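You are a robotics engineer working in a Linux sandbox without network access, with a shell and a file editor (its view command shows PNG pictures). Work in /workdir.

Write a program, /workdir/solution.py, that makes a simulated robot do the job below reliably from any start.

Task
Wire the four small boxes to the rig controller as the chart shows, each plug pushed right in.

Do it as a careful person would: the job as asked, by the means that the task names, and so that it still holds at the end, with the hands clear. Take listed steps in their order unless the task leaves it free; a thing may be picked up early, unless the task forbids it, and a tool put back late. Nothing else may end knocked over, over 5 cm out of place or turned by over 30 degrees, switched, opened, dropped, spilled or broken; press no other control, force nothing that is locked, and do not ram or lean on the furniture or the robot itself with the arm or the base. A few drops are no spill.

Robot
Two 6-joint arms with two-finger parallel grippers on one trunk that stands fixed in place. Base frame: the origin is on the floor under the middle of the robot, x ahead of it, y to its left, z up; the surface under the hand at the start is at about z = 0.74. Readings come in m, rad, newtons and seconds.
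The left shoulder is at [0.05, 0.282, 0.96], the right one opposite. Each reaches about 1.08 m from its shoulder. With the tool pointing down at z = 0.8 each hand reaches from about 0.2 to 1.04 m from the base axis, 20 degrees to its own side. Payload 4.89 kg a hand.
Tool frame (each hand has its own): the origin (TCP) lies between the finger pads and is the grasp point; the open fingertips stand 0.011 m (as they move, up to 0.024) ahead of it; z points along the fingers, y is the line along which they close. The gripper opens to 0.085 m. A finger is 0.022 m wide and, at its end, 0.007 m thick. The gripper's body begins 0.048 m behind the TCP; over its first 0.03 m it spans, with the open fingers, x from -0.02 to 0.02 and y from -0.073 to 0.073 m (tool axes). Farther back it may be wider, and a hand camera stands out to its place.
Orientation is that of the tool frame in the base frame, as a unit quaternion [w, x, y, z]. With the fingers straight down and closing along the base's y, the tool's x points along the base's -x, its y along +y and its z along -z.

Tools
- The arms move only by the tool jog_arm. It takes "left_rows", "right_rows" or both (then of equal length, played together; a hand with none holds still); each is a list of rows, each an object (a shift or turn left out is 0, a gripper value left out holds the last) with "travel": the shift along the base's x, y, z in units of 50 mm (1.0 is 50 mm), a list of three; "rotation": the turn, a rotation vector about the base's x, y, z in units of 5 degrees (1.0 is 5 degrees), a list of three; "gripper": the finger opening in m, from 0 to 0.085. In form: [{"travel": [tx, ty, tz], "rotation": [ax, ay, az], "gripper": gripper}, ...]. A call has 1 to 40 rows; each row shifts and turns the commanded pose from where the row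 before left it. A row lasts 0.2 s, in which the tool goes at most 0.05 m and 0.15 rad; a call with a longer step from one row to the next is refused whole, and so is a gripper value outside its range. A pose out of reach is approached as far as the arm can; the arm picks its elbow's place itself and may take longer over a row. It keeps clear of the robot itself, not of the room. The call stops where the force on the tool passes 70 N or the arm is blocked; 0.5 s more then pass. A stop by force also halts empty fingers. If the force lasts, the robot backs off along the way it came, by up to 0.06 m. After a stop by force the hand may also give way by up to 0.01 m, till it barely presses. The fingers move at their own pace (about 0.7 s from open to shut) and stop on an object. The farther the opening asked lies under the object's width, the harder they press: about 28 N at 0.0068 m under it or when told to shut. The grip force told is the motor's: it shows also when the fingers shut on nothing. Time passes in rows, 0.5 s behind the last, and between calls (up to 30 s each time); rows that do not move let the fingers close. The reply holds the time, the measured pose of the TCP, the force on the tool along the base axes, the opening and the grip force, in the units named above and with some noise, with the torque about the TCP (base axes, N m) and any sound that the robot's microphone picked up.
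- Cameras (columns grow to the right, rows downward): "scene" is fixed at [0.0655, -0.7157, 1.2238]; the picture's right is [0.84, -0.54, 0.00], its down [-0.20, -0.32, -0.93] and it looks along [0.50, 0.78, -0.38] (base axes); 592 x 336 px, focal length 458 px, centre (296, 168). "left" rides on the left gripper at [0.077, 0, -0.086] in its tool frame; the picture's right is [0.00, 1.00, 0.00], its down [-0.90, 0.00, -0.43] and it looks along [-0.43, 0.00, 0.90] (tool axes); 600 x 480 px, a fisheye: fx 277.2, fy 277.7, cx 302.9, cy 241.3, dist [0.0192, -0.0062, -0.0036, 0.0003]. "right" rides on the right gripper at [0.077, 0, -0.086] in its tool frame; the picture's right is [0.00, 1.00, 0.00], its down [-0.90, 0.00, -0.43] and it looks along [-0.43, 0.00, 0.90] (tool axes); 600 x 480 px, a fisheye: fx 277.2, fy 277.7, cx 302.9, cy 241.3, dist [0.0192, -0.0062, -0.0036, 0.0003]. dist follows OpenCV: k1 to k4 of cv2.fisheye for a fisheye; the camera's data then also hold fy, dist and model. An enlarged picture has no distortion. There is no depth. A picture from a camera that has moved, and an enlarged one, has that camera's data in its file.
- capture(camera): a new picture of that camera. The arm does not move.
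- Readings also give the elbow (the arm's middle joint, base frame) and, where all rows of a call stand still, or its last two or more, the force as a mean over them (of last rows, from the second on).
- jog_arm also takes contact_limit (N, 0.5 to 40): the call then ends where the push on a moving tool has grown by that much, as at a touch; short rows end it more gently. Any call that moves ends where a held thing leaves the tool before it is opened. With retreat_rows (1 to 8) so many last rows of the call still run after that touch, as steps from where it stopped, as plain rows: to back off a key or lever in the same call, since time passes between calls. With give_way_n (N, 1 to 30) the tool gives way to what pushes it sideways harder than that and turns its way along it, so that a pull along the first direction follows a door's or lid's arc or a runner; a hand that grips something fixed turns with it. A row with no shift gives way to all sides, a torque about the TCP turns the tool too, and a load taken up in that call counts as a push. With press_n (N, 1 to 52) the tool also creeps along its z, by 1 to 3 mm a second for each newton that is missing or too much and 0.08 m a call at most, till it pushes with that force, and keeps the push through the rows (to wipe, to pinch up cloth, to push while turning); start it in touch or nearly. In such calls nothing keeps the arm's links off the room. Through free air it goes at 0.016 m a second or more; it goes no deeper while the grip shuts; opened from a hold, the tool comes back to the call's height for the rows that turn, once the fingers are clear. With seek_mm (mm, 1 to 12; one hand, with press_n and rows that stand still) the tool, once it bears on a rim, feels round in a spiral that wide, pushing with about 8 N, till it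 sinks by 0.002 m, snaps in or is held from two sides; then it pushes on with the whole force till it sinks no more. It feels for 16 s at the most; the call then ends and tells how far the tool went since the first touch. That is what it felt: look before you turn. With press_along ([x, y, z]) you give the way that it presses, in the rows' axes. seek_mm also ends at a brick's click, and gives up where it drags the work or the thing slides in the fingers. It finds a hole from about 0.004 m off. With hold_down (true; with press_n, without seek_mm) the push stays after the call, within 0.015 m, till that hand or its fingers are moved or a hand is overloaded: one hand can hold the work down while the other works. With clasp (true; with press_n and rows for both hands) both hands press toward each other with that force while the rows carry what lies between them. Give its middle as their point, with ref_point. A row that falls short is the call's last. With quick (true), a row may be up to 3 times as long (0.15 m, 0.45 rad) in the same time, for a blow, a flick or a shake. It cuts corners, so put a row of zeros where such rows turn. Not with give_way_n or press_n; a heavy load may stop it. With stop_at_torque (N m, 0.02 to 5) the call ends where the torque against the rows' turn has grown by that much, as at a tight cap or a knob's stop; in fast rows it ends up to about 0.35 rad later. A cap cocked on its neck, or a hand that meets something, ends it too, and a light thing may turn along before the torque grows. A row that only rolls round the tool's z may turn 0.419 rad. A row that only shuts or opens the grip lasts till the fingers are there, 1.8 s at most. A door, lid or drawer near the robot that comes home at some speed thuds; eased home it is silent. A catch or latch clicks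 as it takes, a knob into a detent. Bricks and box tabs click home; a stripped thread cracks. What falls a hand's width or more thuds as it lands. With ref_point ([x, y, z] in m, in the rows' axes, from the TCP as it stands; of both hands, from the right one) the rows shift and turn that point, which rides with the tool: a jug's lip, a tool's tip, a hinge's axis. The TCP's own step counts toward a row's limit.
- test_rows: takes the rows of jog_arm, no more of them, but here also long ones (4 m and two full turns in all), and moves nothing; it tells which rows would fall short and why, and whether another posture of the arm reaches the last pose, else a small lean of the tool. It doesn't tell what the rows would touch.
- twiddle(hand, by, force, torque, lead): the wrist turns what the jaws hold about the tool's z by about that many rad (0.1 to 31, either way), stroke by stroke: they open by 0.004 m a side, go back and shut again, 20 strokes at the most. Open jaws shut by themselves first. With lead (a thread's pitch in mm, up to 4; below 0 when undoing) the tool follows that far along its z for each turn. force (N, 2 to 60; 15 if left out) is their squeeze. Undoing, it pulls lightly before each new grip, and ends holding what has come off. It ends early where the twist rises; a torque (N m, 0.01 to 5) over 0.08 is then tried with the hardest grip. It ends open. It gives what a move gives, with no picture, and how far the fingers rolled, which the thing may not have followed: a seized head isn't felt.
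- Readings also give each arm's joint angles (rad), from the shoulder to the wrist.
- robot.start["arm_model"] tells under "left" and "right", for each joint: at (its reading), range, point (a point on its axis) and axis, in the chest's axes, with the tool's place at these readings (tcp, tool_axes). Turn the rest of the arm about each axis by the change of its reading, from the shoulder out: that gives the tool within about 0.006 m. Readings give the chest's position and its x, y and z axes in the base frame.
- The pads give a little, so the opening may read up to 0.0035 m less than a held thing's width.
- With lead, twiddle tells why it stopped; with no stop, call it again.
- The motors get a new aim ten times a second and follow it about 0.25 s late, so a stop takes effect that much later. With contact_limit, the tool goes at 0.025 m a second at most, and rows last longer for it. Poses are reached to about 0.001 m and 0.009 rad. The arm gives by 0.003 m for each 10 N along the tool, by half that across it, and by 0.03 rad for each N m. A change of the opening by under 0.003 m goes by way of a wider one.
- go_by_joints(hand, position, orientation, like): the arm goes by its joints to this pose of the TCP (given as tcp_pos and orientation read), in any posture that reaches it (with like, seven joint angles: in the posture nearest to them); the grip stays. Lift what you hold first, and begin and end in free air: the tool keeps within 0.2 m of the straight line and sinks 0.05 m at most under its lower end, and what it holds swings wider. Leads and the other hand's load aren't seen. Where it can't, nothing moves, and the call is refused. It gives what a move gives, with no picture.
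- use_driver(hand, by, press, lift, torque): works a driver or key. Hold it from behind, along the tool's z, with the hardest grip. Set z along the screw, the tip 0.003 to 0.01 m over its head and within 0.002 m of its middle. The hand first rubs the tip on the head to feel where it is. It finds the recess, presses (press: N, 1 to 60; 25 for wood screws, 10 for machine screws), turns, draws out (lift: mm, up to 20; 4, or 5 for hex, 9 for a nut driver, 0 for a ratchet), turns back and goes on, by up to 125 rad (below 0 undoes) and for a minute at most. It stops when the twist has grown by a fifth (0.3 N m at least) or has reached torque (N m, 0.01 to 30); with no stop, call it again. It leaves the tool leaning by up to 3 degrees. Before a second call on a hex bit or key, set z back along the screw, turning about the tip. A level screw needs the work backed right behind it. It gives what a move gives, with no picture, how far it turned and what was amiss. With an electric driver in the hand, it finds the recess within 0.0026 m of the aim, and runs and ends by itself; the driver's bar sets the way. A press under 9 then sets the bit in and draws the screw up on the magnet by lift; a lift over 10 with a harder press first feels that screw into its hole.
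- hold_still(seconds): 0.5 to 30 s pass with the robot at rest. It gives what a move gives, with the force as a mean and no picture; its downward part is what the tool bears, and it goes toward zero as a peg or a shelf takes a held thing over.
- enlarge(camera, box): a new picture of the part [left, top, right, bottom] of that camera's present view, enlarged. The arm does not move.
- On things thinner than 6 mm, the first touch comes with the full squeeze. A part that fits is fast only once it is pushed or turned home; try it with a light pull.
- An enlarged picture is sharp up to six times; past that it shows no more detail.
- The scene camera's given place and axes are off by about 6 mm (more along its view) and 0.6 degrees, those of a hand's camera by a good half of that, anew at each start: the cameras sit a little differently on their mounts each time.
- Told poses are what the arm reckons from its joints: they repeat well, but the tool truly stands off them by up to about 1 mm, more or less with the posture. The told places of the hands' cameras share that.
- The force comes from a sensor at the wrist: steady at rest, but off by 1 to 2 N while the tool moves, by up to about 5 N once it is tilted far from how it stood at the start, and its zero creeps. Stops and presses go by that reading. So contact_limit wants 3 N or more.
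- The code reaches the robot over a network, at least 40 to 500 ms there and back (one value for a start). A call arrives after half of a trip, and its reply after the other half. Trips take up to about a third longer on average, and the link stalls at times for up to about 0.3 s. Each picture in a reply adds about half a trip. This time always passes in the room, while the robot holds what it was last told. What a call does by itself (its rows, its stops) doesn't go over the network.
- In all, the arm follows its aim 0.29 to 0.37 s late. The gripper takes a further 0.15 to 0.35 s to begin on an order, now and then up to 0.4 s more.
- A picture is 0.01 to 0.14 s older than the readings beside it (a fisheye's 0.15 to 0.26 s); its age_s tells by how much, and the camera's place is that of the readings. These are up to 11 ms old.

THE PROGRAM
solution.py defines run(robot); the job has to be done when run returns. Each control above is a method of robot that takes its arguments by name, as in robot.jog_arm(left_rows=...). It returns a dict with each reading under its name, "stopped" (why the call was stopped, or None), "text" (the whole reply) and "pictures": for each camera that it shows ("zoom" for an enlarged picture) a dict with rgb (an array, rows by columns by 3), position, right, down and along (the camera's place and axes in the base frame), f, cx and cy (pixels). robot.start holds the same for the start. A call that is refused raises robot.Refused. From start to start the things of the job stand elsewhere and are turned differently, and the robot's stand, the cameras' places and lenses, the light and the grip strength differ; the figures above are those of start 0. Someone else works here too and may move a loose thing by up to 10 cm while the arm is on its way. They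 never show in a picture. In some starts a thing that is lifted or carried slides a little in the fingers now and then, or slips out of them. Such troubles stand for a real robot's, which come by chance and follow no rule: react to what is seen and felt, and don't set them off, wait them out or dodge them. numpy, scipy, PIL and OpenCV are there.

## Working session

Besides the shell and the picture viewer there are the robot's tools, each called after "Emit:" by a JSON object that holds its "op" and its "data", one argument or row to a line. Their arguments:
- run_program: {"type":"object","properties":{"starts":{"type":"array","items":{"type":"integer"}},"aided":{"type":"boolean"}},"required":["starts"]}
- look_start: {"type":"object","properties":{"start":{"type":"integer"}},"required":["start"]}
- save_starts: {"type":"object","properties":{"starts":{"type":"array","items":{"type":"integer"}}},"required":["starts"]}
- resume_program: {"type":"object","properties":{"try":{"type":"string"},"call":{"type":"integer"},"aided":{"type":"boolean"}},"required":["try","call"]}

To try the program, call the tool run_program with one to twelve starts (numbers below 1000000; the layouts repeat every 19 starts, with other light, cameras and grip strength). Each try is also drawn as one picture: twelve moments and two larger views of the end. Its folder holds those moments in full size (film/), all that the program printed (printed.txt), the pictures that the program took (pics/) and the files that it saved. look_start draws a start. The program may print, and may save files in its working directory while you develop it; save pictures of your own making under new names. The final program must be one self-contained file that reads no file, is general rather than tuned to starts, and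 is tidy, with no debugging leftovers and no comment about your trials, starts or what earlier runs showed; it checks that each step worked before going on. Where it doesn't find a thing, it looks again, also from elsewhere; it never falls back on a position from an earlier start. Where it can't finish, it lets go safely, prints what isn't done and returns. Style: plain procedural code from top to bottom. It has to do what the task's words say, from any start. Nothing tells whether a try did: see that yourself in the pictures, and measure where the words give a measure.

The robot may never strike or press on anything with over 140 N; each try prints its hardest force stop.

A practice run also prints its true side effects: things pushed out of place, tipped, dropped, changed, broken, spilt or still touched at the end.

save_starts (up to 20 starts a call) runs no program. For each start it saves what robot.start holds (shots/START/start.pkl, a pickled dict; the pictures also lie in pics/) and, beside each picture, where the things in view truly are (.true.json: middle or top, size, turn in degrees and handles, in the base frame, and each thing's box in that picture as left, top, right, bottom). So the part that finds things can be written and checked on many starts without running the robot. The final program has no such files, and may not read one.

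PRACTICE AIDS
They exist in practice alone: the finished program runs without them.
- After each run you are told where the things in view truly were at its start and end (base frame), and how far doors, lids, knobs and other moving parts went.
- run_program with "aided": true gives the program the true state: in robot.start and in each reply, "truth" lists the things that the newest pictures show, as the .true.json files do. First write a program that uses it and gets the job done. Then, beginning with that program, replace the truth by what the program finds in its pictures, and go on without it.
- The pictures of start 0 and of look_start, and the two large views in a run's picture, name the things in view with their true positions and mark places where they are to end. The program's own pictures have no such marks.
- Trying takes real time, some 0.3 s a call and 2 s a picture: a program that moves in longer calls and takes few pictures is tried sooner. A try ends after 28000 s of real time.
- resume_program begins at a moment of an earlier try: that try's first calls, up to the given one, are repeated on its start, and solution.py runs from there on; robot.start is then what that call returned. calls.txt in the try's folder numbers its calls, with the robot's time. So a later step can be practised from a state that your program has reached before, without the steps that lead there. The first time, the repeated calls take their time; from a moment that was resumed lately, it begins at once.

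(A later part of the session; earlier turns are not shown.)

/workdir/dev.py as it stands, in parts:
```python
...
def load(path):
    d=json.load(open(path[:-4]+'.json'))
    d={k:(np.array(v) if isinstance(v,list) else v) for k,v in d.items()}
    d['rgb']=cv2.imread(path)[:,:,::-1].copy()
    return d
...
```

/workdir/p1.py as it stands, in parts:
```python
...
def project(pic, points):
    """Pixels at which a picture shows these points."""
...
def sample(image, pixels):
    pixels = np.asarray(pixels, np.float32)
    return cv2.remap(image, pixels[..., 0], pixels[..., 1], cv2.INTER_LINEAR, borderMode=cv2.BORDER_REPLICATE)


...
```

```bash
cd /workdir && cat vis.py && cat t_cal2.py && cat t_per.py
```

```text
import cv2
import numpy as np
from scipy.optimize import least_squares
from scipy.spatial.transform import Rotation

TABLE_Z = 0.74
UP = np.array([0.0, 0.0, 1.0])
SOCKET_HEIGHT = 0.040
SOCKETS = {"FORCE": 0.2555, "CAMERA": 0.178, "B": 0.06, "C": 0.02, "D": -0.02, "F": -0.10, "GRIPPER": -0.178, "STOP": -0.2555}


def heading(yaw):
    return np.array([np.cos(yaw), np.sin(yaw), 0.0])


def leftward(yaw):
    return np.array([-np.sin(yaw), np.cos(yaw), 0.0])


def project(pic, points):
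    c = (np.asarray(points) - pic["position"]) @ np.array([pic["right"], pic["down"], pic["along"]]).T
    if pic.get("model") == "fisheye":
        radius = np.maximum(np.hypot(c[..., 0], c[..., 1]), 1e-9)
        angle = np.arctan2(radius, c[..., 2])
        scale = angle * np.polyval([*pic["dist"][::-1], 1.0], angle ** 2) / radius
    else:
        scale = 1.0 / np.maximum(c[..., 2], 1e-6)
    return np.stack([pic["cx"] + pic["f"] * c[..., 0] * scale,
                     pic["cy"] + pic.get("fy", pic["f"]) * c[..., 1] * scale], axis=-1)


def sample(image, pixels, outside=0.0):
    pixels = np.asarray(pixels, np.float32)
    return cv2.remap(image, pixels[..., 0], pixels[..., 1], cv2.INTER_LINEAR, borderValue=(outside,) * 4)


def log_colours(pic, blur=0.7):
    return np.log(cv2.GaussianBlur(pic["rgb"].astype(np.float32), (0, 0), blur) + 8.0)


def table_colour(pic):
    x, y = np.meshgrid(np.arange(0.33, 0.52, 0.004), np.arange(-0.25, 0.25, 0.004))
    seen = sample(log_colours(pic), project(pic, np.dstack([x, y, np.full_like(x, TABLE_Z)])))
    return np.median(seen[seen[..., 1] > 3.5], axis=0)


def find_rig_roughly(pics):
    across, height = [g.ravel() for g in np.meshgrid(np.linspace(-0.025, 0.025, 5), [0.004, 0.012, 0.025, 0.06])]
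    maps = []
    for pic in pics:
        r, g, b = np.moveaxis(log_colours(pic) - table_colour(pic), -1, 0)
        lit = np.maximum(np.maximum(r, g), b) > -1.3
        maps.append({"FORCE": np.clip((b - r - 0.25) / 0.3, 0, 1) * lit,
                     "GRIPPER": np.clip((r - g - 0.6) / 0.3, 0, 1) * lit,
                     "STOP": np.clip((g - b - 0.5) / 0.3, 0, 1) * (r - g < 0.7) * lit})

    def score(x, y, yaw):
        ahead = np.stack([np.cos(yaw), np.sin(yaw), 0 * yaw], -1)[:, None]
        left = np.stack([-np.sin(yaw), np.cos(yaw), 0 * yaw], -1)[:, None]
        middle = np.stack([x, y, np.full_like(x, TABLE_Z)], -1)[:, None]
        total = []
        for name in maps[0]:
            foot = middle + (SOCKETS[name] + across[:, None]) * left
            face, before = foot + height[:, None] * UP, foot[:, :10] - height[:10, None] * ahead
            total.append(np.mean([sample(m[name].astype(np.float32), project(pic, face)).mean(1)
                                  - sample(m[name].astype(np.float32), project(pic, before)).mean(1)
                                  for pic, m in zip(pics, maps)], axis=0))
        return np.mean(total, axis=0)

    best = np.array([0.58, 0.0, 0.0])
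    for span, count in (((0.22, 0.3, 0.24), (38, 51, 13)), ((0.014, 0.014, 0.04), (15, 15, 17))):
        grid = np.meshgrid(*[c + np.linspace(-s, s, n) for c, s, n in zip(best, span, count)])
        grid = np.array([g.ravel() for g in grid])
        scores = score(*grid)
        best = grid[:, scores.argmax()]
    return best, scores.max()


LEADS = {
    "blue": {"ends": ("FORCE", "B"), "width": 0.015, "height": 0.015, "pin": 0.030, "rim": (0.0081,)},
    "white": {"ends": ("CAMERA", "C"), "width": 0.018, "height": 0.012, "pin": 0.009, "rim": (0.0138, 0.0063)},
    "green": {"ends": ("D", "GRIPPER"), "width": 0.016, "height": 0.014, "pin": 0.013, "rim": (0.0136, 0.0097)},
    "orange": {"ends": ("F", "STOP"), "width": 0.013, "height": 0.013, "pin": 0.0095, "rim": (0.0072,)},
}
BODY = 0.032


def socket_place(rig, name):
    return rig[:3] + SOCKETS[name] * leftward(rig[3])


def find_socket(pic, guess, yaw, rim, reach):
    step = 0.00015
    half = int((max(rim) / 2 + 0.0015) / step)
    ticks = np.arange(-half - int(reach / step), half + int(reach / step) + 1) * step
    across, height = np.meshgrid(ticks, ticks)
    face = guess + across[..., None] * leftward(yaw) + height[..., None] * UP
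    seen = sample(log_colours(pic).mean(2), project(pic, face), 4.0)
    a, h = np.meshgrid(*[np.arange(-half, half + 1) * step] * 2)
    out = np.hypot(a, h) - rim[0] / 2 if len(rim) == 1 else np.maximum(abs(a) - rim[0] / 2, abs(h) - rim[1] / 2)
    near = (abs(out) < 0.0014).astype(np.float32)
    best = (-1.0, None)
    for panel in (0.0, 0.4, 1.0):
        model = cv2.GaussianBlur(np.where(abs(out) < 0.0003, 1.0, panel * (out > 0)).astype(np.float32), (0, 0), 1.2)
        match = np.nan_to_num(cv2.matchTemplate(seen, model, cv2.TM_CCOEFF_NORMED, mask=near), posinf=0, neginf=0)
        row, col = np.unravel_index(match.argmax(), match.shape)
        if match[row, col] > best[0]:
            best = (match[row, col], face[row + half, col + half])
    return best
import pickle,glob
from vis import *
RIM={n:l['rim'] for l in LEADS.values() for n in l['ends']}
def corrected(pic,R,v):
    M=R@Rotation.from_rotvec(v[3:6]).as_matrix()@R.T
    return dict(pic,position=pic['position']+R@v[:3],right=M@pic['right'],down=M@pic['down'],along=M@pic['along'])
ALL={}
for f in sorted(glob.glob('runs/007_*/data.pkl')):
    D=pickle.load(open(f,'rb')); rough=D['rough']; E={'truth':D['truth']}
    for hand in ('left','right'):
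        rig=np.array([rough[0],rough[1],0.78,rough[2]]); obs=[]; qs=[]
        for n,(p,R),pic in D['cal'][hand]:
            q,P=find_socket(pic,socket_place(rig,n),rig[3],RIM[n],0.014); qs.append(round(float(q),2))
            if q>0.7: obs.append((n,R,pic,project(pic,P)))
        def res(v):
            return np.concatenate([(project(corrected(pic,R,v[4:]),socket_place(v,n))-uv)/pic['f']/0.0012 for n,R,pic,uv in obs]+[v[4:7]/0.004,v[7:10]/0.004])
        b=least_squares(res,np.r_[rig,np.zeros(6)],x_scale=1e-3)
        w,(p,R),pic=D['fingers'][hand]
        (pt,Rt),tops=D[hand+'_top']
        E[hand]=dict(rig=b.x[:4],cal=b.x[4:],fingers=(w,p,R,corrected(pic,R,b.x[4:])),top=[corrected(t,Rt,b.x[4:]) for t in tops])
        if f.endswith(('10/data.pkl','23/data.pkl')): print([(n,q) for (n,_,_),q in zip(D['cal'][hand],qs)], (b.x[7:]*1000).round(1))
    ALL[int(f.split('start')[1].split('/')[0])]=E
pickle.dump(ALL,open('all.pkl','wb'))
def top(E):
    rig=E['rig']
    yy,xx=np.meshgrid(np.arange(0.36,-0.36,-0.0008)[:900],np.arange(0.02,-0.34,-0.0008)[:450])
    P=np.stack([xx+rig[0],yy+rig[1],xx*0+0.744],-1)
    return np.where((yy>0)[...,None],sample(E['top'][0]['rgb'],project(E['top'][0],P)),sample(E['top'][1]['rgb'],project(E['top'][1],P)))
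ims=[top(ALL[s][h]) for s,h in ((10,'left'),(11,'right'),(20,'right'),(34,'left'),(35,'left'),(37,'right'))]
cv2.imwrite('v/a.png',np.vstack([np.hstack(ims[k:k+2]) for k in (0,2,4)])[:,:,::-1])
import pickle,time,sys
exec(open('p1.py').read()+open('p3.py').read())
ALL=pickle.load(open('all.pkl','rb'))
def torig(pic,rig):
    M=turned(rig[3]); o=rig[:3]-[0,0,0.04]
    return dict(pic,position=(pic['position']-o)@M,axes=M.T@np.array([pic['right'],pic['down'],pic['along']]).T)
ims=[]
for s,E in ALL.items():
  for h in ('left','right'):
    t=time.time()
    rig=E[h]['rig']; tiles=[torig(p,rig) for p in E[h]['top']]
    maps=lead_maps(tiles); out=f'{s} {h[0]}'
    im=np.clip(sum(maps[c][...,None]*np.array(k) for c,k in zip(LEADS,[(200,60,0),(150,150,150),(0,150,0),(0,90,200)])),0,255).astype(np.uint8)
    px=lambda p:np.int32((np.asarray(p)-MAP_CORNER)[...,::-1]/MAP_STEP)
    lines={}
    for c in LEADS:
        P=find_lying_plugs(maps,c,2)
        T=[(np.array(x['centre'][:2])+heading(np.radians(x['yaw']+90))*(0.005-LEADS[c]['pin']/2)-rig[:2],np.radians(x['yaw']+90)) for x in E['truth'] if x['name']==c+' plug']
        err=[min((np.linalg.norm(at_height(np.array([p[:2]]),tiles[0]['position'],MAP_Z,0.008)[0]-q)*1000,np.degrees(wrapped(p[2]-y))) for q,y in T) for p in P]
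        if len(P)<2: out+=' MISSING '+c; continue
        line,share=trace_cable(maps,c,*[np.array(p[:2])-0.026*heading(p[2]) for p in P])
        lines[c]=np.vstack([np.array(P[0][:2])+0.016*heading(P[0][2]),resampled(line,90)[0],np.array(P[1][:2])+0.016*heading(P[1][2])])
        cv2.polylines(im,[px(lines[c])],False,(0,255,255),1)
        out+=f" | {max(e[0] for e in err):.1f} {max(abs(e[1]) for e in err):.0f} L{resampled(line,9)[1]*1000:.0f} {share:.2f}"
    for a,b in combinations(lines,2):
        pts,sg=crossings(lines[a],lines[b])
        for p,k in zip(pts,sg): out+=f" {a[0]}{'>' if on_map(maps[a],[p])[0]>on_map(maps[b],[p])[0] else '<'}{b[0]}{k:+d}({on_map(maps[a],[p])[0]:.1f},{on_map(maps[b],[p])[0]:.1f})"
    print(out,round(time.time()-t,1))
    if (s,h) in ((10,'left'),(11,'right'),(20,'right'),(19,'left'),(24,'left'),(37,'right')): ims.append(im[::-1,::-1])
cv2.imwrite('v/a.png',np.vstack([np.hstack(ims[k:k+2]) for k in (0,2,4)]))
```

```bash
cd /workdir && cat exp_head.py && cat aided.py && cat dev.py && cat mont.py && ls runs runs/*
```

```text
LOG = open("log.txt", "w")
def log(*a):
    print(*[np.round(x, 4).tolist() if isinstance(x, np.ndarray) else x for x in a], file=LOG, flush=True)
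S = {}
TILT = np.radians(12)
def pose(hand):
    r = S["r"]
    w, x, y, z = r[hand + "_orientation"]
    return np.array(r[hand + "_tcp_pos"], float), Rotation.from_quat([x, y, z, w]).as_matrix()
def tool_axes(yaw, tilt=TILT):
    return Rotation.from_euler("ZY", [yaw, -tilt]).as_matrix() @ np.diag([-1.0, 1.0, -1.0])
def note(tag, hand, r):
    S["r"] = r
    extra = [l[:70] for l in r["text"].split("\n") if not l.startswith(("left", "right", "chest", "t:"))]
    if tag: log("   ", tag, r["t"], r[hand + "_tcp_pos"], "F", r[hand + "_force"], "open", r[hand + "_opening"], r[hand + "_grasp_force"], extra)
    return r
def move(robot, hand, stops, step=0.04, turn=0.12, grip=None, tag="", **k):
    p0, R0 = pose(hand)
    rows = []
    for p1, R1 in stops:
        d = np.asarray(p1) - p0
        w = Rotation.from_matrix(R1 @ R0.T).as_rotvec()
        n = max(1, int(np.ceil(np.linalg.norm(d) / step)), int(np.ceil(np.linalg.norm(w) / turn)))
        row = {"travel": (d / n / 0.05).tolist(), "rotation": (np.degrees(w) / n / 5).tolist()}
        if grip is not None: row["gripper"] = grip
        rows += [row] * n
        p0, R0 = np.asarray(p1), R1
    for i in range(0, len(rows), 40):
        r = note(tag, hand, robot.jog_arm(**{hand + "_rows": rows[i:i + 40]}, **k))
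        if r["stopped"]:
            if not tag: note("STOP", hand, r)
            break
    return r
def grip(robot, hand, w, tag=""):
    return note(tag, hand, robot.jog_arm(**{hand + "_rows": [{"gripper": w}]}))
def look_at(robot, hand, point, size):
    pic = dict(robot.start["pictures"][hand])
    S0 = S["r"]; S["r"] = robot.start; p0, R0 = pose(hand); S["r"] = S0
    p, R = pose(hand)
    M = R @ R0.T
    pic["position"] = p + M @ (pic["position"] - p0)
    for k in ("right", "down", "along"): pic[k] = M @ pic[k]
    u, v = project(pic, point)
    u, v = np.clip(u, size / 2, 600 - size / 2), np.clip(v, size / 2, 480 - size / 2)
    return robot.enlarge(camera=hand, box=[int(u - size / 2), int(v - size / 2), int(u + size / 2), int(v + size / 2)])["pictures"]["zoom"]
def truth(robot, hand):
    out = {}
    for x in robot.capture(camera=hand)["truth"]:
        if "plug" in x["name"]:
            col = x["name"].split()[0]; yaw = np.radians(x["yaw"] + 90)
            out.setdefault(col, []).append((np.array(x["centre"]) + heading(yaw) * (0.005 - LEADS[col]["pin"] / 2), yaw, x))
    return out
def measure_rig(robot, hand, rough):
    rig = np.array([rough[0], rough[1], TABLE_Z + SOCKET_HEIGHT, rough[2]])
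    side = 1 if hand == "left" else -1
    views = []
    for u in (0.20 * side, 0.07 * side):
        move(robot, hand, [(rig[:3] + u * leftward(rig[3]) - 0.045 * heading(rig[3]) + 0.085 * UP, tool_axes(rig[3], np.radians(20)))])
        note("", hand, robot.hold_still(seconds=0.5))
        for col, lead in LEADS.items():
            for n in lead["ends"]:
                if SOCKETS[n] * side > 0 and abs(SOCKETS[n] - u) < 0.145:
                    pic = look_at(robot, hand, socket_place(rig, n), 100)
                    q, P = find_socket(pic, socket_place(rig, n), rig[3], lead["rim"], 0.012)
                    log("socket", n, round(float(q), 2), P - socket_place(rig, n))
                    if q > 0.6: views.append((pic, n, project(pic, P)))
    fit = least_squares(lambda r: np.concatenate([(project(p, socket_place(r, n)) - uv) / p["f"] * 200 for p, n, uv in views]), rig, loss="soft_l1")
    log("rig", hand, fit.x, fit.fun.round(2))
    return fit.x
def park(robot, hand):
    p, R = pose(hand)
    move(robot, hand, [([p[0], p[1], max(p[2], 0.9)], R), ([0.42, 0.45 if hand == "left" else -0.45, 1.0], tool_axes(0, 0))])

LOG = open("log.txt", "w")
def log(*a):
    print(*[np.round(x, 4).tolist() if isinstance(x, np.ndarray) else x for x in a], file=LOG, flush=True)
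S = {}
TILT = np.radians(12)
def pose(hand):
    r = S["r"]
    w, x, y, z = r[hand + "_orientation"]
    return np.array(r[hand + "_tcp_pos"], float), Rotation.from_quat([x, y, z, w]).as_matrix()
def tool_axes(yaw, tilt=TILT):
    return Rotation.from_euler("ZY", [yaw, -tilt]).as_matrix() @ np.diag([-1.0, 1.0, -1.0])
def note(tag, hand, r):
    S["r"] = r
    extra = [l[:70] for l in r["text"].split("\n") if not l.startswith(("left", "right", "chest", "t:"))]
    if tag: log("   ", tag, r["t"], r[hand + "_tcp_pos"], "F", r[hand + "_force"], "open", r[hand + "_opening"], r[hand + "_grasp_force"], extra)
    return r
def move(robot, hand, stops, step=0.04, turn=0.12, grip=None, tag="", **k):
    p0, R0 = pose(hand)
    rows = []
    for p1, R1 in stops:
        d = np.asarray(p1) - p0
        w = Rotation.from_matrix(R1 @ R0.T).as_rotvec()
        n = max(1, int(np.ceil(np.linalg.norm(d) / step)), int(np.ceil(np.linalg.norm(w) / turn)))
        row = {"travel": (d / n / 0.05).tolist(), "rotation": (np.degrees(w) / n / 5).tolist()}
        if grip is not None: row["gripper"] = grip
        rows += [row] * n
        p0, R0 = np.asarray(p1), R1
    for i in range(0, len(rows), 40):
        r = note(tag, hand, robot.jog_arm(**{hand + "_rows": rows[i:i + 40]}, **k))
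        if r["stopped"]:
            if not tag: note("STOP", hand, r)
            break
    return r
def grip(robot, hand, w, tag=""):
    return note(tag, hand, robot.jog_arm(**{hand + "_rows": [{"gripper": w}]}))
def look_at(robot, hand, point, size):
    pic = dict(robot.start["pictures"][hand])
    S0 = S["r"]; S["r"] = robot.start; p0, R0 = pose(hand); S["r"] = S0
    p, R = pose(hand)
    M = R @ R0.T
    pic["position"] = p + M @ (pic["position"] - p0)
    for k in ("right", "down", "along"): pic[k] = M @ pic[k]
    u, v = project(pic, point)
    u, v = np.clip(u, size / 2, 600 - size / 2), np.clip(v, size / 2, 480 - size / 2)
    return robot.enlarge(camera=hand, box=[int(u - size / 2), int(v - size / 2), int(u + size / 2), int(v + size / 2)])["pictures"]["zoom"]
def truth(robot, hand):
    out = {}
    for x in robot.capture(camera=hand)["truth"]:
        if "plug" in x["name"]:
            col = x["name"].split()[0]; yaw = np.radians(x["yaw"] + 90)
            out.setdefault(col, []).append((np.array(x["centre"]) + heading(yaw) * (0.005 - LEADS[col]["pin"] / 2), yaw, x))
    return out
def measure_rig(robot, hand, rough):
    rig = np.array([rough[0], rough[1], TABLE_Z + SOCKET_HEIGHT, rough[2]])
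    side = 1 if hand == "left" else -1
    views = []
    for u in (0.20 * side, 0.07 * side):
        move(robot, hand, [(rig[:3] + u * leftward(rig[3]) - 0.045 * heading(rig[3]) + 0.085 * UP, tool_axes(rig[3], np.radians(20)))])
        note("", hand, robot.hold_still(seconds=0.5))
        for col, lead in LEADS.items():
            for n in lead["ends"]:
                if SOCKETS[n] * side > 0 and abs(SOCKETS[n] - u) < 0.145:
                    pic = look_at(robot, hand, socket_place(rig, n), 100)
                    q, P = find_socket(pic, socket_place(rig, n), rig[3], lead["rim"], 0.012)
                    log("socket", n, round(float(q), 2), P - socket_place(rig, n))
                    if q > 0.6: views.append((pic, n, project(pic, P)))
    fit = least_squares(lambda r: np.concatenate([(project(p, socket_place(r, n)) - uv) / p["f"] * 200 for p, n, uv in views]), rig, loss="soft_l1")
    log("rig", hand, fit.x, fit.fun.round(2))
    return fit.x
def park(robot, hand):
    p, R = pose(hand)
    move(robot, hand, [([p[0], p[1], max(p[2], 0.9)], R), ([0.42, 0.45 if hand == "left" else -0.45, 1.0], tool_axes(0, 0))])
def run(robot):
    S["r"] = robot.start
    pics = []
    for h, s in (("left", 1), ("right", -1)):
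        move(robot, h, [([0.42, s * 0.17 + 0.02, 0.98], tool_axes(0, 0))])
    rough, q = find_rig_roughly([robot.capture(camera=h)["pictures"][h] for h in ("left", "right")])
    log("rough", rough, q)
    park(robot, "right")
    for hand, cols in (("left", ("blue", "white")), ("right", ("orange", "green"))):
        rig = measure_rig(robot, hand, rough)
        ahead = heading(rig[3])
        for col in cols:
            lead = LEADS[col]
            for k in (0, 1):
                move(robot, hand, [(socket_place(rig, lead["ends"][0]) / 2 + socket_place(rig, lead["ends"][1]) / 2 - 0.08 * ahead + 0.16 * UP, tool_axes(0, 0))])
                t = truth(robot, hand)
                log("state", " | ".join("%s %s %s %s %s" % (c[:2], (np.round((P - rig[:3]) * 1000)).astype(int).tolist(), round(np.degrees(y)), x["tilt"], x["foot_top_z"]) for c in t for P, y, x in t[c]))
                ps = sorted(t[col], key=lambda a: -a[0][1])
                i = k if hand == "left" else 1 - k
                if k == 0: P, yaw, x = ps[i]
                else: P, yaw, x = min(ps, key=lambda a: a[0][2])
                name = lead["ends"][i]
                log(col, "->", name)
                R = tool_axes(yaw)
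                off = lambda y: -0.003 * heading(y) - 0.017 * tool_axes(y)[:, 2]
                G = P + off(yaw); G[2] = TABLE_Z + 0.0262
                move(robot, hand, [(G + 0.075 * UP, R)], grip=lead["width"] + 0.014)
                robot.capture(camera=hand)
                move(robot, hand, [(G, R)], step=0.01, contact_limit=8, tag="down")
                look_at(robot, hand, P, 160)
                grip(robot, hand, 0.0, "shut")
                hold = R.T @ (P - pose(hand)[0])
                R1 = tool_axes(rig[3])
                goal = socket_place(rig, name) - ahead * (lead["pin"] + BODY / 2) - R1 @ (hold * [1, 0, 1])
                pre = goal - 0.012 * ahead
                up = G + 0.055 * UP
                move(robot, hand, [(up, R), ([pre[0], pre[1], up[2]], R1), (pre, R1)], step=0.015, turn=0.08, tag="pre")
                note("", hand, robot.hold_still(seconds=0.5))
                look_at(robot, hand, pre + R1 @ hold + 0.015 * ahead, 160)
                move(robot, hand, [(goal - 0.003 * ahead, R1)], step=0.005)
                r = note("seek", hand, robot.jog_arm(**{hand + "_rows": [{}] * 3}, press_n=20, seek_mm=5, press_along=ahead.tolist()))
                log("    off goal", (pose(hand)[0] - goal - lead["pin"] * ahead) * 1000)
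                look_at(robot, hand, pose(hand)[0] + R1 @ hold + 0.015 * ahead, 160)
                grip(robot, hand, lead["width"] + 0.008)
                p, R = pose(hand)
                move(robot, hand, [(p - 0.07 * R[:, 2], R)], step=0.02)
        move(robot, hand, [(rig[:3] + [-0.08, 0.14 if hand == "left" else -0.14, 0.16], tool_axes(0, 0))])
        t = truth(robot, hand)
        log("state", " | ".join("%s %s %s %s %s" % (c[:2], (np.round((P - rig[:3]) * 1000)).astype(int).tolist(), round(np.degrees(y)), x["tilt"], x["foot_top_z"]) for c in t for P, y, x in t[c]))
        park(robot, hand)
import numpy as np, cv2, json, glob
def load(path):
    d=json.load(open(path[:-4]+'.json'))
    d={k:(np.array(v) if isinstance(v,list) else v) for k,v in d.items()}
    d['rgb']=cv2.imread(path)[:,:,::-1].copy()
    return d
def axes(p): return np.array([p['right'],p['down'],p['along']])
def ray(p,u,v):
    x=(u-p['cx'])/p['f']; y=(v-p['cy'])/p.get('fy',p['f'])
    if p.get('model')=='fisheye':
        td=np.hypot(x,y); t=td; k=p['dist']
        for _ in range(10): t=td/(1+k[0]*t**2+k[1]*t**4+k[2]*t**6+k[3]*t**8)
        d=np.array([x/td*np.sin(t),y/td*np.sin(t),np.cos(t)])
    else: d=np.array([x,y,1.])
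    d=d@axes(p); return d/np.linalg.norm(d)
def project(p,P):
    c=(np.asarray(P)-p['position'])@axes(p).T
    if p.get('model')=='fisheye':
        r=np.hypot(c[...,0],c[...,1]); t=np.arctan2(r,c[...,2]); k=p['dist']
        s=t*(1+k[0]*t**2+k[1]*t**4+k[2]*t**6+k[3]*t**8)/np.maximum(r,1e-9)
    else: s=1/c[...,2]
    return np.stack([p['cx']+p['f']*c[...,0]*s,p['cy']+p.get('fy',p['f'])*c[...,1]*s],-1)
def tri(obs):
    A=np.zeros((3,3));b=np.zeros(3)
    for p,u,v in obs:
        d=ray(p,u,v);M=np.eye(3)-np.outer(d,d);A+=M;b+=M@p['position']
    return np.linalg.solve(A,b)
def onplane(p,u,v,ax,val):
    d=ray(p,u,v); return p['position']+d*(val-p['position'][ax])/d[ax]
def warp(p,P):
    uv=project(p,P).astype(np.float32)
    return cv2.remap(p['rgb'],uv[...,0],uv[...,1],cv2.INTER_LINEAR)
import sys,cv2,numpy as np
# usage: mont.py out cols cell files...
out,cols,cell=sys.argv[1],int(sys.argv[2]),int(sys.argv[3])
ims=[]
for f in sys.argv[4:]:
    im=cv2.imread(f); s=cell/max(im.shape[:2]); im=cv2.resize(im,None,fx=s,fy=s,interpolation=cv2.INTER_AREA)
    cv2.putText(im,'/'.join(f.split('/')[-3:]).replace('/pics','').replace('.png',''),(3,14),0,0.45,(255,0,255),1)
    ims.append(im)
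h=max(i.shape[0] for i in ims)
ims=[cv2.copyMakeBorder(i,0,h-i.shape[0],0,cell-i.shape[1],0) for i in ims]
while len(ims)%cols: ims.append(ims[0]*0)
cv2.imwrite(out,np.vstack([np.hstack(ims[k:k+cols]) for k in range(0,len(ims),cols)]))
runs:
002_start0
003_start0
004_start0
005_start1
005_start11
005_start12
005_start14
005_start15
005_start16
005_start18
005_start2
005_start4
005_start5
005_start6
005_start9
006_start0
006_start12
007_start10
007_start11
007_start19
007_start20
007_start23
007_start24
007_start28
007_start31
007_start33
007_start34
007_start35
007_start37

runs/002_start0:
calls.txt
film
film.png
pics
printed.txt
solution.py

runs/003_start0:
calls.txt
film
film.png
log.txt
pics
printed.txt
solution.py

runs/004_start0:
calls.txt
film
film.png
log.txt
pics
printed.txt
solution.py

runs/005_start1:
calls.txt
film
film.png
log.txt
pics
printed.txt
solution.py

runs/005_start11:
calls.txt
film
film.png
log.txt
pics
printed.txt
solution.py

runs/005_start12:
calls.txt
film
film.png
log.txt
pics
printed.txt
solution.py

runs/005_start14:
calls.txt
film
film.png
log.txt
pics
printed.txt
solution.py

runs/005_start15:
calls.txt
film
film.png
log.txt
pics
printed.txt
solution.py

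runs/005_start16:
calls.txt
film
film.png
log.txt
pics
printed.txt
solution.py

runs/005_start18:
calls.txt
film
film.png
log.txt
pics
printed.txt
solution.py

runs/005_start2:
calls.txt
film
film.png
log.txt
pics
printed.txt
solution.py

runs/005_start4:
calls.txt
film
film.png
log.txt
pics
printed.txt
solution.py

runs/005_start5:
calls.txt
film
film.png
log.txt
pics
printed.txt
solution.py

runs/005_start6:
calls.txt
film
film.png
log.txt
pics
printed.txt
solution.py

runs/005_start9:
calls.txt
film
film.png
log.txt
pics
printed.txt
solution.py

runs/006_start0:
calls.txt
film
film.png
log.txt
pics
printed.txt
solution.py

runs/006_start12:
calls.txt
film
film.png
log.txt
pics
printed.txt
solution.py

runs/007_start10:
calls.txt
data.pkl
film
film.png
log.txt
pics
printed.txt
solution.py

runs/007_start11:
calls.txt
data.pkl
film
film.png
log.txt
pics
printed.txt
solution.py

runs/007_start19:
calls.txt
data.pkl
film
film.png
log.txt
pics
printed.txt
solution.py

runs/007_start20:
calls.txt
data.pkl
film
film.png
log.txt
pics
printed.txt
solution.py

runs/007_start23:
calls.txt
data.pkl
film
film.png
log.txt
pics
printed.txt
solution.py

runs/007_start24:
calls.txt
data.pkl
film
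film.png
log.txt
pics
printed.txt
solution.py

runs/007_start28:
calls.txt
data.pkl
film
film.png
log.txt
pics
printed.txt
solution.py

runs/007_start31:
calls.txt
data.pkl
film
film.png
log.txt
pics
printed.txt
solution.py

runs/007_start33:
calls.txt
data.pkl
film
film.png
log.txt
pics
printed.txt
solution.py

runs/007_start34:
calls.txt
data.pkl
film
film.png
log.txt
pics
printed.txt
solution.py

runs/007_start35:
calls.txt
data.pkl
film
film.png
log.txt
pics
printed.txt
solution.py

runs/007_start37:
calls.txt
data.pkl
film
film.png
log.txt
pics
printed.txt
solution.py
```

View /workdir/start0/pics/000_scene.png

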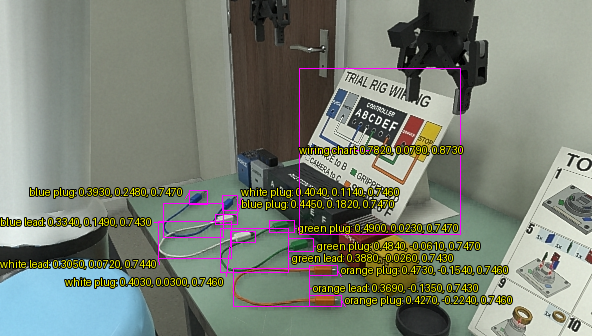

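```bash
cd /workdir && python -c "
exec(open('t_cal2.py').read().split('def top')[0].split('ALL={}')[0])
import pickle
ALL=pickle.load(open('all.pkl','rb'))
def top(E):
    rig=E['rig']
    yy,xx=np.meshgrid(np.arange(0.34,-0.34,-0.0014)[:480],np.arange(0.03,-0.34,-0.0014)[:260])
    P=np.stack([xx+rig[0],yy+rig[1],xx*0+0.744],-1)
    return np.where((yy>0)[...,None],sample(E['top'][0]['rgb'],project(E['top'][0],P)),sample(E['top'][1]['rgb'],project(E['top'][1],P)))
ims=[]
for s in ALL:
    im=top(ALL[s]['right']).copy(); cv2.putText(im,str(s%19),(5,20),0,0.7,(255,0,255),2); ims.append(im)
cv2.imwrite('v/a.png',np.vstack([np.hstack(ims[k:k+3]) for k in (0,3,6,9)])[:,:,::-1])
"; cat runs/006_start12/log.txt | cut -c1-220 | head -60
```

```text
rough [0.5761, 0.114, 0.0] 0.6259764
socket FORCE 0.92 [0.0, 0.0027, -0.0075]
socket B 0.86 [0.0, -0.007, -0.0073]
socket CAMERA 0.97 [0.0, -0.0007, -0.0075]
socket B 0.84 [0.0, 0.0002, -0.0078]
socket CAMERA 0.97 [0.0, 0.0065, -0.0078]
socket C 0.85 [0.0, -0.0021, -0.0077]
rig left [0.5685, 0.1144, 0.7798, -0.0009] [0.56, -0.01, 0.12, -0.24, -0.01, -0.07, -0.25, 0.12, -0.2, 0.2, -0.16, -0.01]
state bl [-179, 173, -33] 7 90 [0.74, 0.755] | bl [-168, 89, -32] 7 90 [0.74, 0.755] | wh [-62, 156, -34] -9 90 [0.74, 0.752] | wh [-74, 73, -34] -9 90 [0.74, 0.752] | gr [-74, -114, -33] 0 90 [0.74, 0.754] | gr [-74, -3
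blue -> FORCE
    down 27.5 [0.3823, 0.2872, 0.7668] F [-0.4, -1.0, 0.1] open 0.0293 0.0 []
    shut 29.7 [0.3823, 0.2873, 0.7668] F [-0.3, -0.4, -0.1] open 0.0151 38.8 []
    pre 33.9 [0.5039, 0.37, 0.7999] F [-1.0, -0.6, 0.5] open 0.0151 39.3 []
    seek 45.5 [0.5486, 0.37, 0.8003] F [-2.4, -0.3, 1.0] open 0.0148 39.1 ['the left tool went since the first touch: [0.0164, 0.0003, 0.001]', 'stopped in row 3 (left hand): it sank and bears again, or is held from']
    off goal [2.6336, 0.104, 0.6782]
state bl [-14, 256, 0] 0 89 [0.772, 0.788] | bl [-152, 109, -33] -43 90 [0.74, 0.755] | wh [-62, 156, -34] -9 90 [0.74, 0.752] | wh [-74, 73, -34] -8 90 [0.74, 0.752] | gr [-74, -114, -33] 0 90 [0.74, 0.754] | gr [-74, -
blue -> B
    down 58.4 [0.4116, 0.229, 0.767] F [0.2, -0.8, -0.4] open 0.0287 0.0 []
    shut 60.4 [0.4115, 0.2289, 0.767] F [0.1, -0.8, -0.9] open 0.0151 38.7 []
    pre 64.6 [0.503, 0.1743, 0.7997] F [-0.7, -0.5, 0.4] open 0.0148 38.3 []
    seek 77.4 [0.5475, 0.1745, 0.8006] F [-2.7, -0.8, -0.4] open 0.0148 39.4 ['the left tool went since the first touch: [0.0097, 0.0002, 0.0013]', 'stopped in row 3 (left hand): it sank and bears again, or is held from'
    off goal [2.1879, 0.1035, 0.7782]
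state bl [-14, 256, 0] 0 90 [0.772, 0.788] | bl [-15, 61, 0] 0 89 [0.772, 0.788] | wh [-62, 156, -34] -8 90 [0.74, 0.752] | wh [-74, 73, -34] -8 90 [0.74, 0.752] | gr [-74, -114, -33] 0 90 [0.74, 0.754] | gr [-74, -30, -
white -> CAMERA
    down 89.5 [0.4995, 0.2701, 0.7654] F [-1.3, -0.9, -0.3] open 0.0316 0.0 []
    shut 91.8 [0.4996, 0.2699, 0.7661] F [-0.5, -2.0, 2.0] open 0.0183 39.1 []
    pre 94.5 [0.5246, 0.293, 0.7997] F [-0.7, -0.8, -0.1] open 0.018 38.7 []
    seek 102.2 [0.5509, 0.2925, 0.8017] F [-1.9, -0.6, 0.4] open 0.018 39.1 ['the left tool went since the first touch: [0.0084, 0.0005, 0.0025]', 'heard: snap', 'stopped in row 3 (left hand): it sank and bears again, or
    off goal [5.0458, 0.1039, 1.7782]
state bl [-14, 256, 0] 0 90 [0.772, 0.788] | bl [-15, 61, 0] 0 90 [0.772, 0.788] | wh [-12, 179, 1] 0 87 [0.774, 0.788] | wh [-69, 75, -34] -28 90 [0.74, 0.752] | gr [-74, -114, -33] 0 90 [0.74, 0.754] | gr [-74, -30, -3
white -> C
    down 114.7 [0.4941, 0.1931, 0.7664] F [-0.6, -1.3, -1.1] open 0.0316 0.0 []
    shut 116.8 [0.494, 0.1931, 0.7664] F [-0.5, -1.7, -1.3] open 0.018 38.7 []
    pre 120.3 [0.5219, 0.1431, 0.802] F [-13.8, 27.3, 10.9] open 0.018 38.5 []
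    seek 125.7 [0.5265, 0.1567, 0.8077] F [-7.9, -0.4, 1.0] open 0.018 38.7 ['the left tool went since the first touch: [-0.0024, 0.0166, 0.0079]']
    off goal [-19.663, 22.3042, 7.4782]
state bl [-14, 255, 0] 1 90 [0.772, 0.788] | bl [-14, 60, 0] 1 90 [0.77, 0.79] | wh [-12, 179, 1] 0 88 [0.774, 0.788] | wh [-21, 103, -34] -3 90 [0.74, 0.752] | gr [-74, -114, -33] 0 90 [0.74, 0.754] | gr [-74, -30, -33]
socket GRIPPER 0.96 [0.0, 0.0035, -0.0043]
socket F 0.92 [0.0, 0.0042, -0.0042]
socket STOP 0.97 [0.0, 0.0028, -0.0045]
socket D 0.9 [0.0, 0.004, -0.0048]
socket GRIPPER 0.93 [0.0, 0.0012, -0.0051]
socket F 0.93 [0.0, 0.0028, -0.005]
rig right [0.574, 0.1172, 0.7773, 0.0009] [0.02, -0.19, 0.21, -0.34, -0.35, -0.03, -0.13, 0.03, 0.35, 0.34, -0.1, 0.19]
state bl [-19, 253, 3] 1 90 [0.772, 0.788] | bl [-19, 58, 3] 1 90 [0.77, 0.79] | wh [-17, 176, 4] 0 88 [0.774, 0.788] | wh [-26, 100, -31] -3 90 [0.74, 0.752] | gr [-79, -117, -30] 0 90 [0.74, 0.754] | gr [-79, -33, -30]
orange -> STOP
    down 154.9 [0.4596, -0.0409, 0.766] F [-1.1, -0.1, 0.5] open 0.0275 0.0 []
    shut 157.0 [0.4595, -0.0411, 0.7663] F [-0.9, -0.2, 0.4] open 0.0133 39.0 []
    pre 161.0 [0.5307, -0.1377, 0.7968] F [-0.7, 0.4, 0.0] open 0.0133 38.1 []
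    seek 169.3 [0.5521, -0.1392, 0.8007] F [-2.8, 0.2, 0.0] open 0.0128 38.9 ['the right tool went since the first touch: [0.0094, -0.001, 0.0031]', 'heard: snap', 'stopped in row 3 (right hand): it sank and bears again,
    off goal [0.0396, -0.8521, 3.1047]
state bl [-19, 253, 3] 1 90 [0.772, 0.788] | bl [-19, 58, 3] 1 90 [0.77, 0.79] | wh [-17, 176, 4] 0 88 [0.774, 0.788] | wh [-26, 100, -31] -3 90 [0.74, 0.752] | gr [-79, -117, -30] 0 90 [0.74, 0.754] | gr [-79, -33, -30]
orange -> F
    down 182.4 [0.4457, 0.0297, 0.7659] F [-0.1, 0.1, 0.1] open 0.0267 0.0 []
    shut 184.5 [0.4458, 0.0299, 0.7664] F [-0.1, 0.2, 0.4] open 0.0128 39.0 []
    pre 189.1 [0.5302, 0.0166, 0.7966] F [-1.3, -0.4, 0.2] open 0.0133 38.6 []
    seek 198.9 [0.5511, 0.0158, 0.8017] F [-3.2, 0.5, 0.5] open 0.0128 38.8 ['the right tool went since the first touch: [0.0098, -0.0019, 0.0051]', 'heard: snap', 'stopped in row 3 (right hand): it sank and bears again,
    off goal [-0.6986, -1.352, 5.0047]
state bl [-19, 253, 3] 1 90 [0.772, 0.788] | bl [-19, 58, 3] 1 90 [0.77, 0.79] | wh [-17, 176, 4] 0 88 [0.774, 0.788] | wh [-26, 100, -31] -3 90 [0.74, 0.752] | gr [-79, -117, -30] 0 90 [0.74, 0.754] | gr [-79, -33, -30]
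green -> GRIPPER
```

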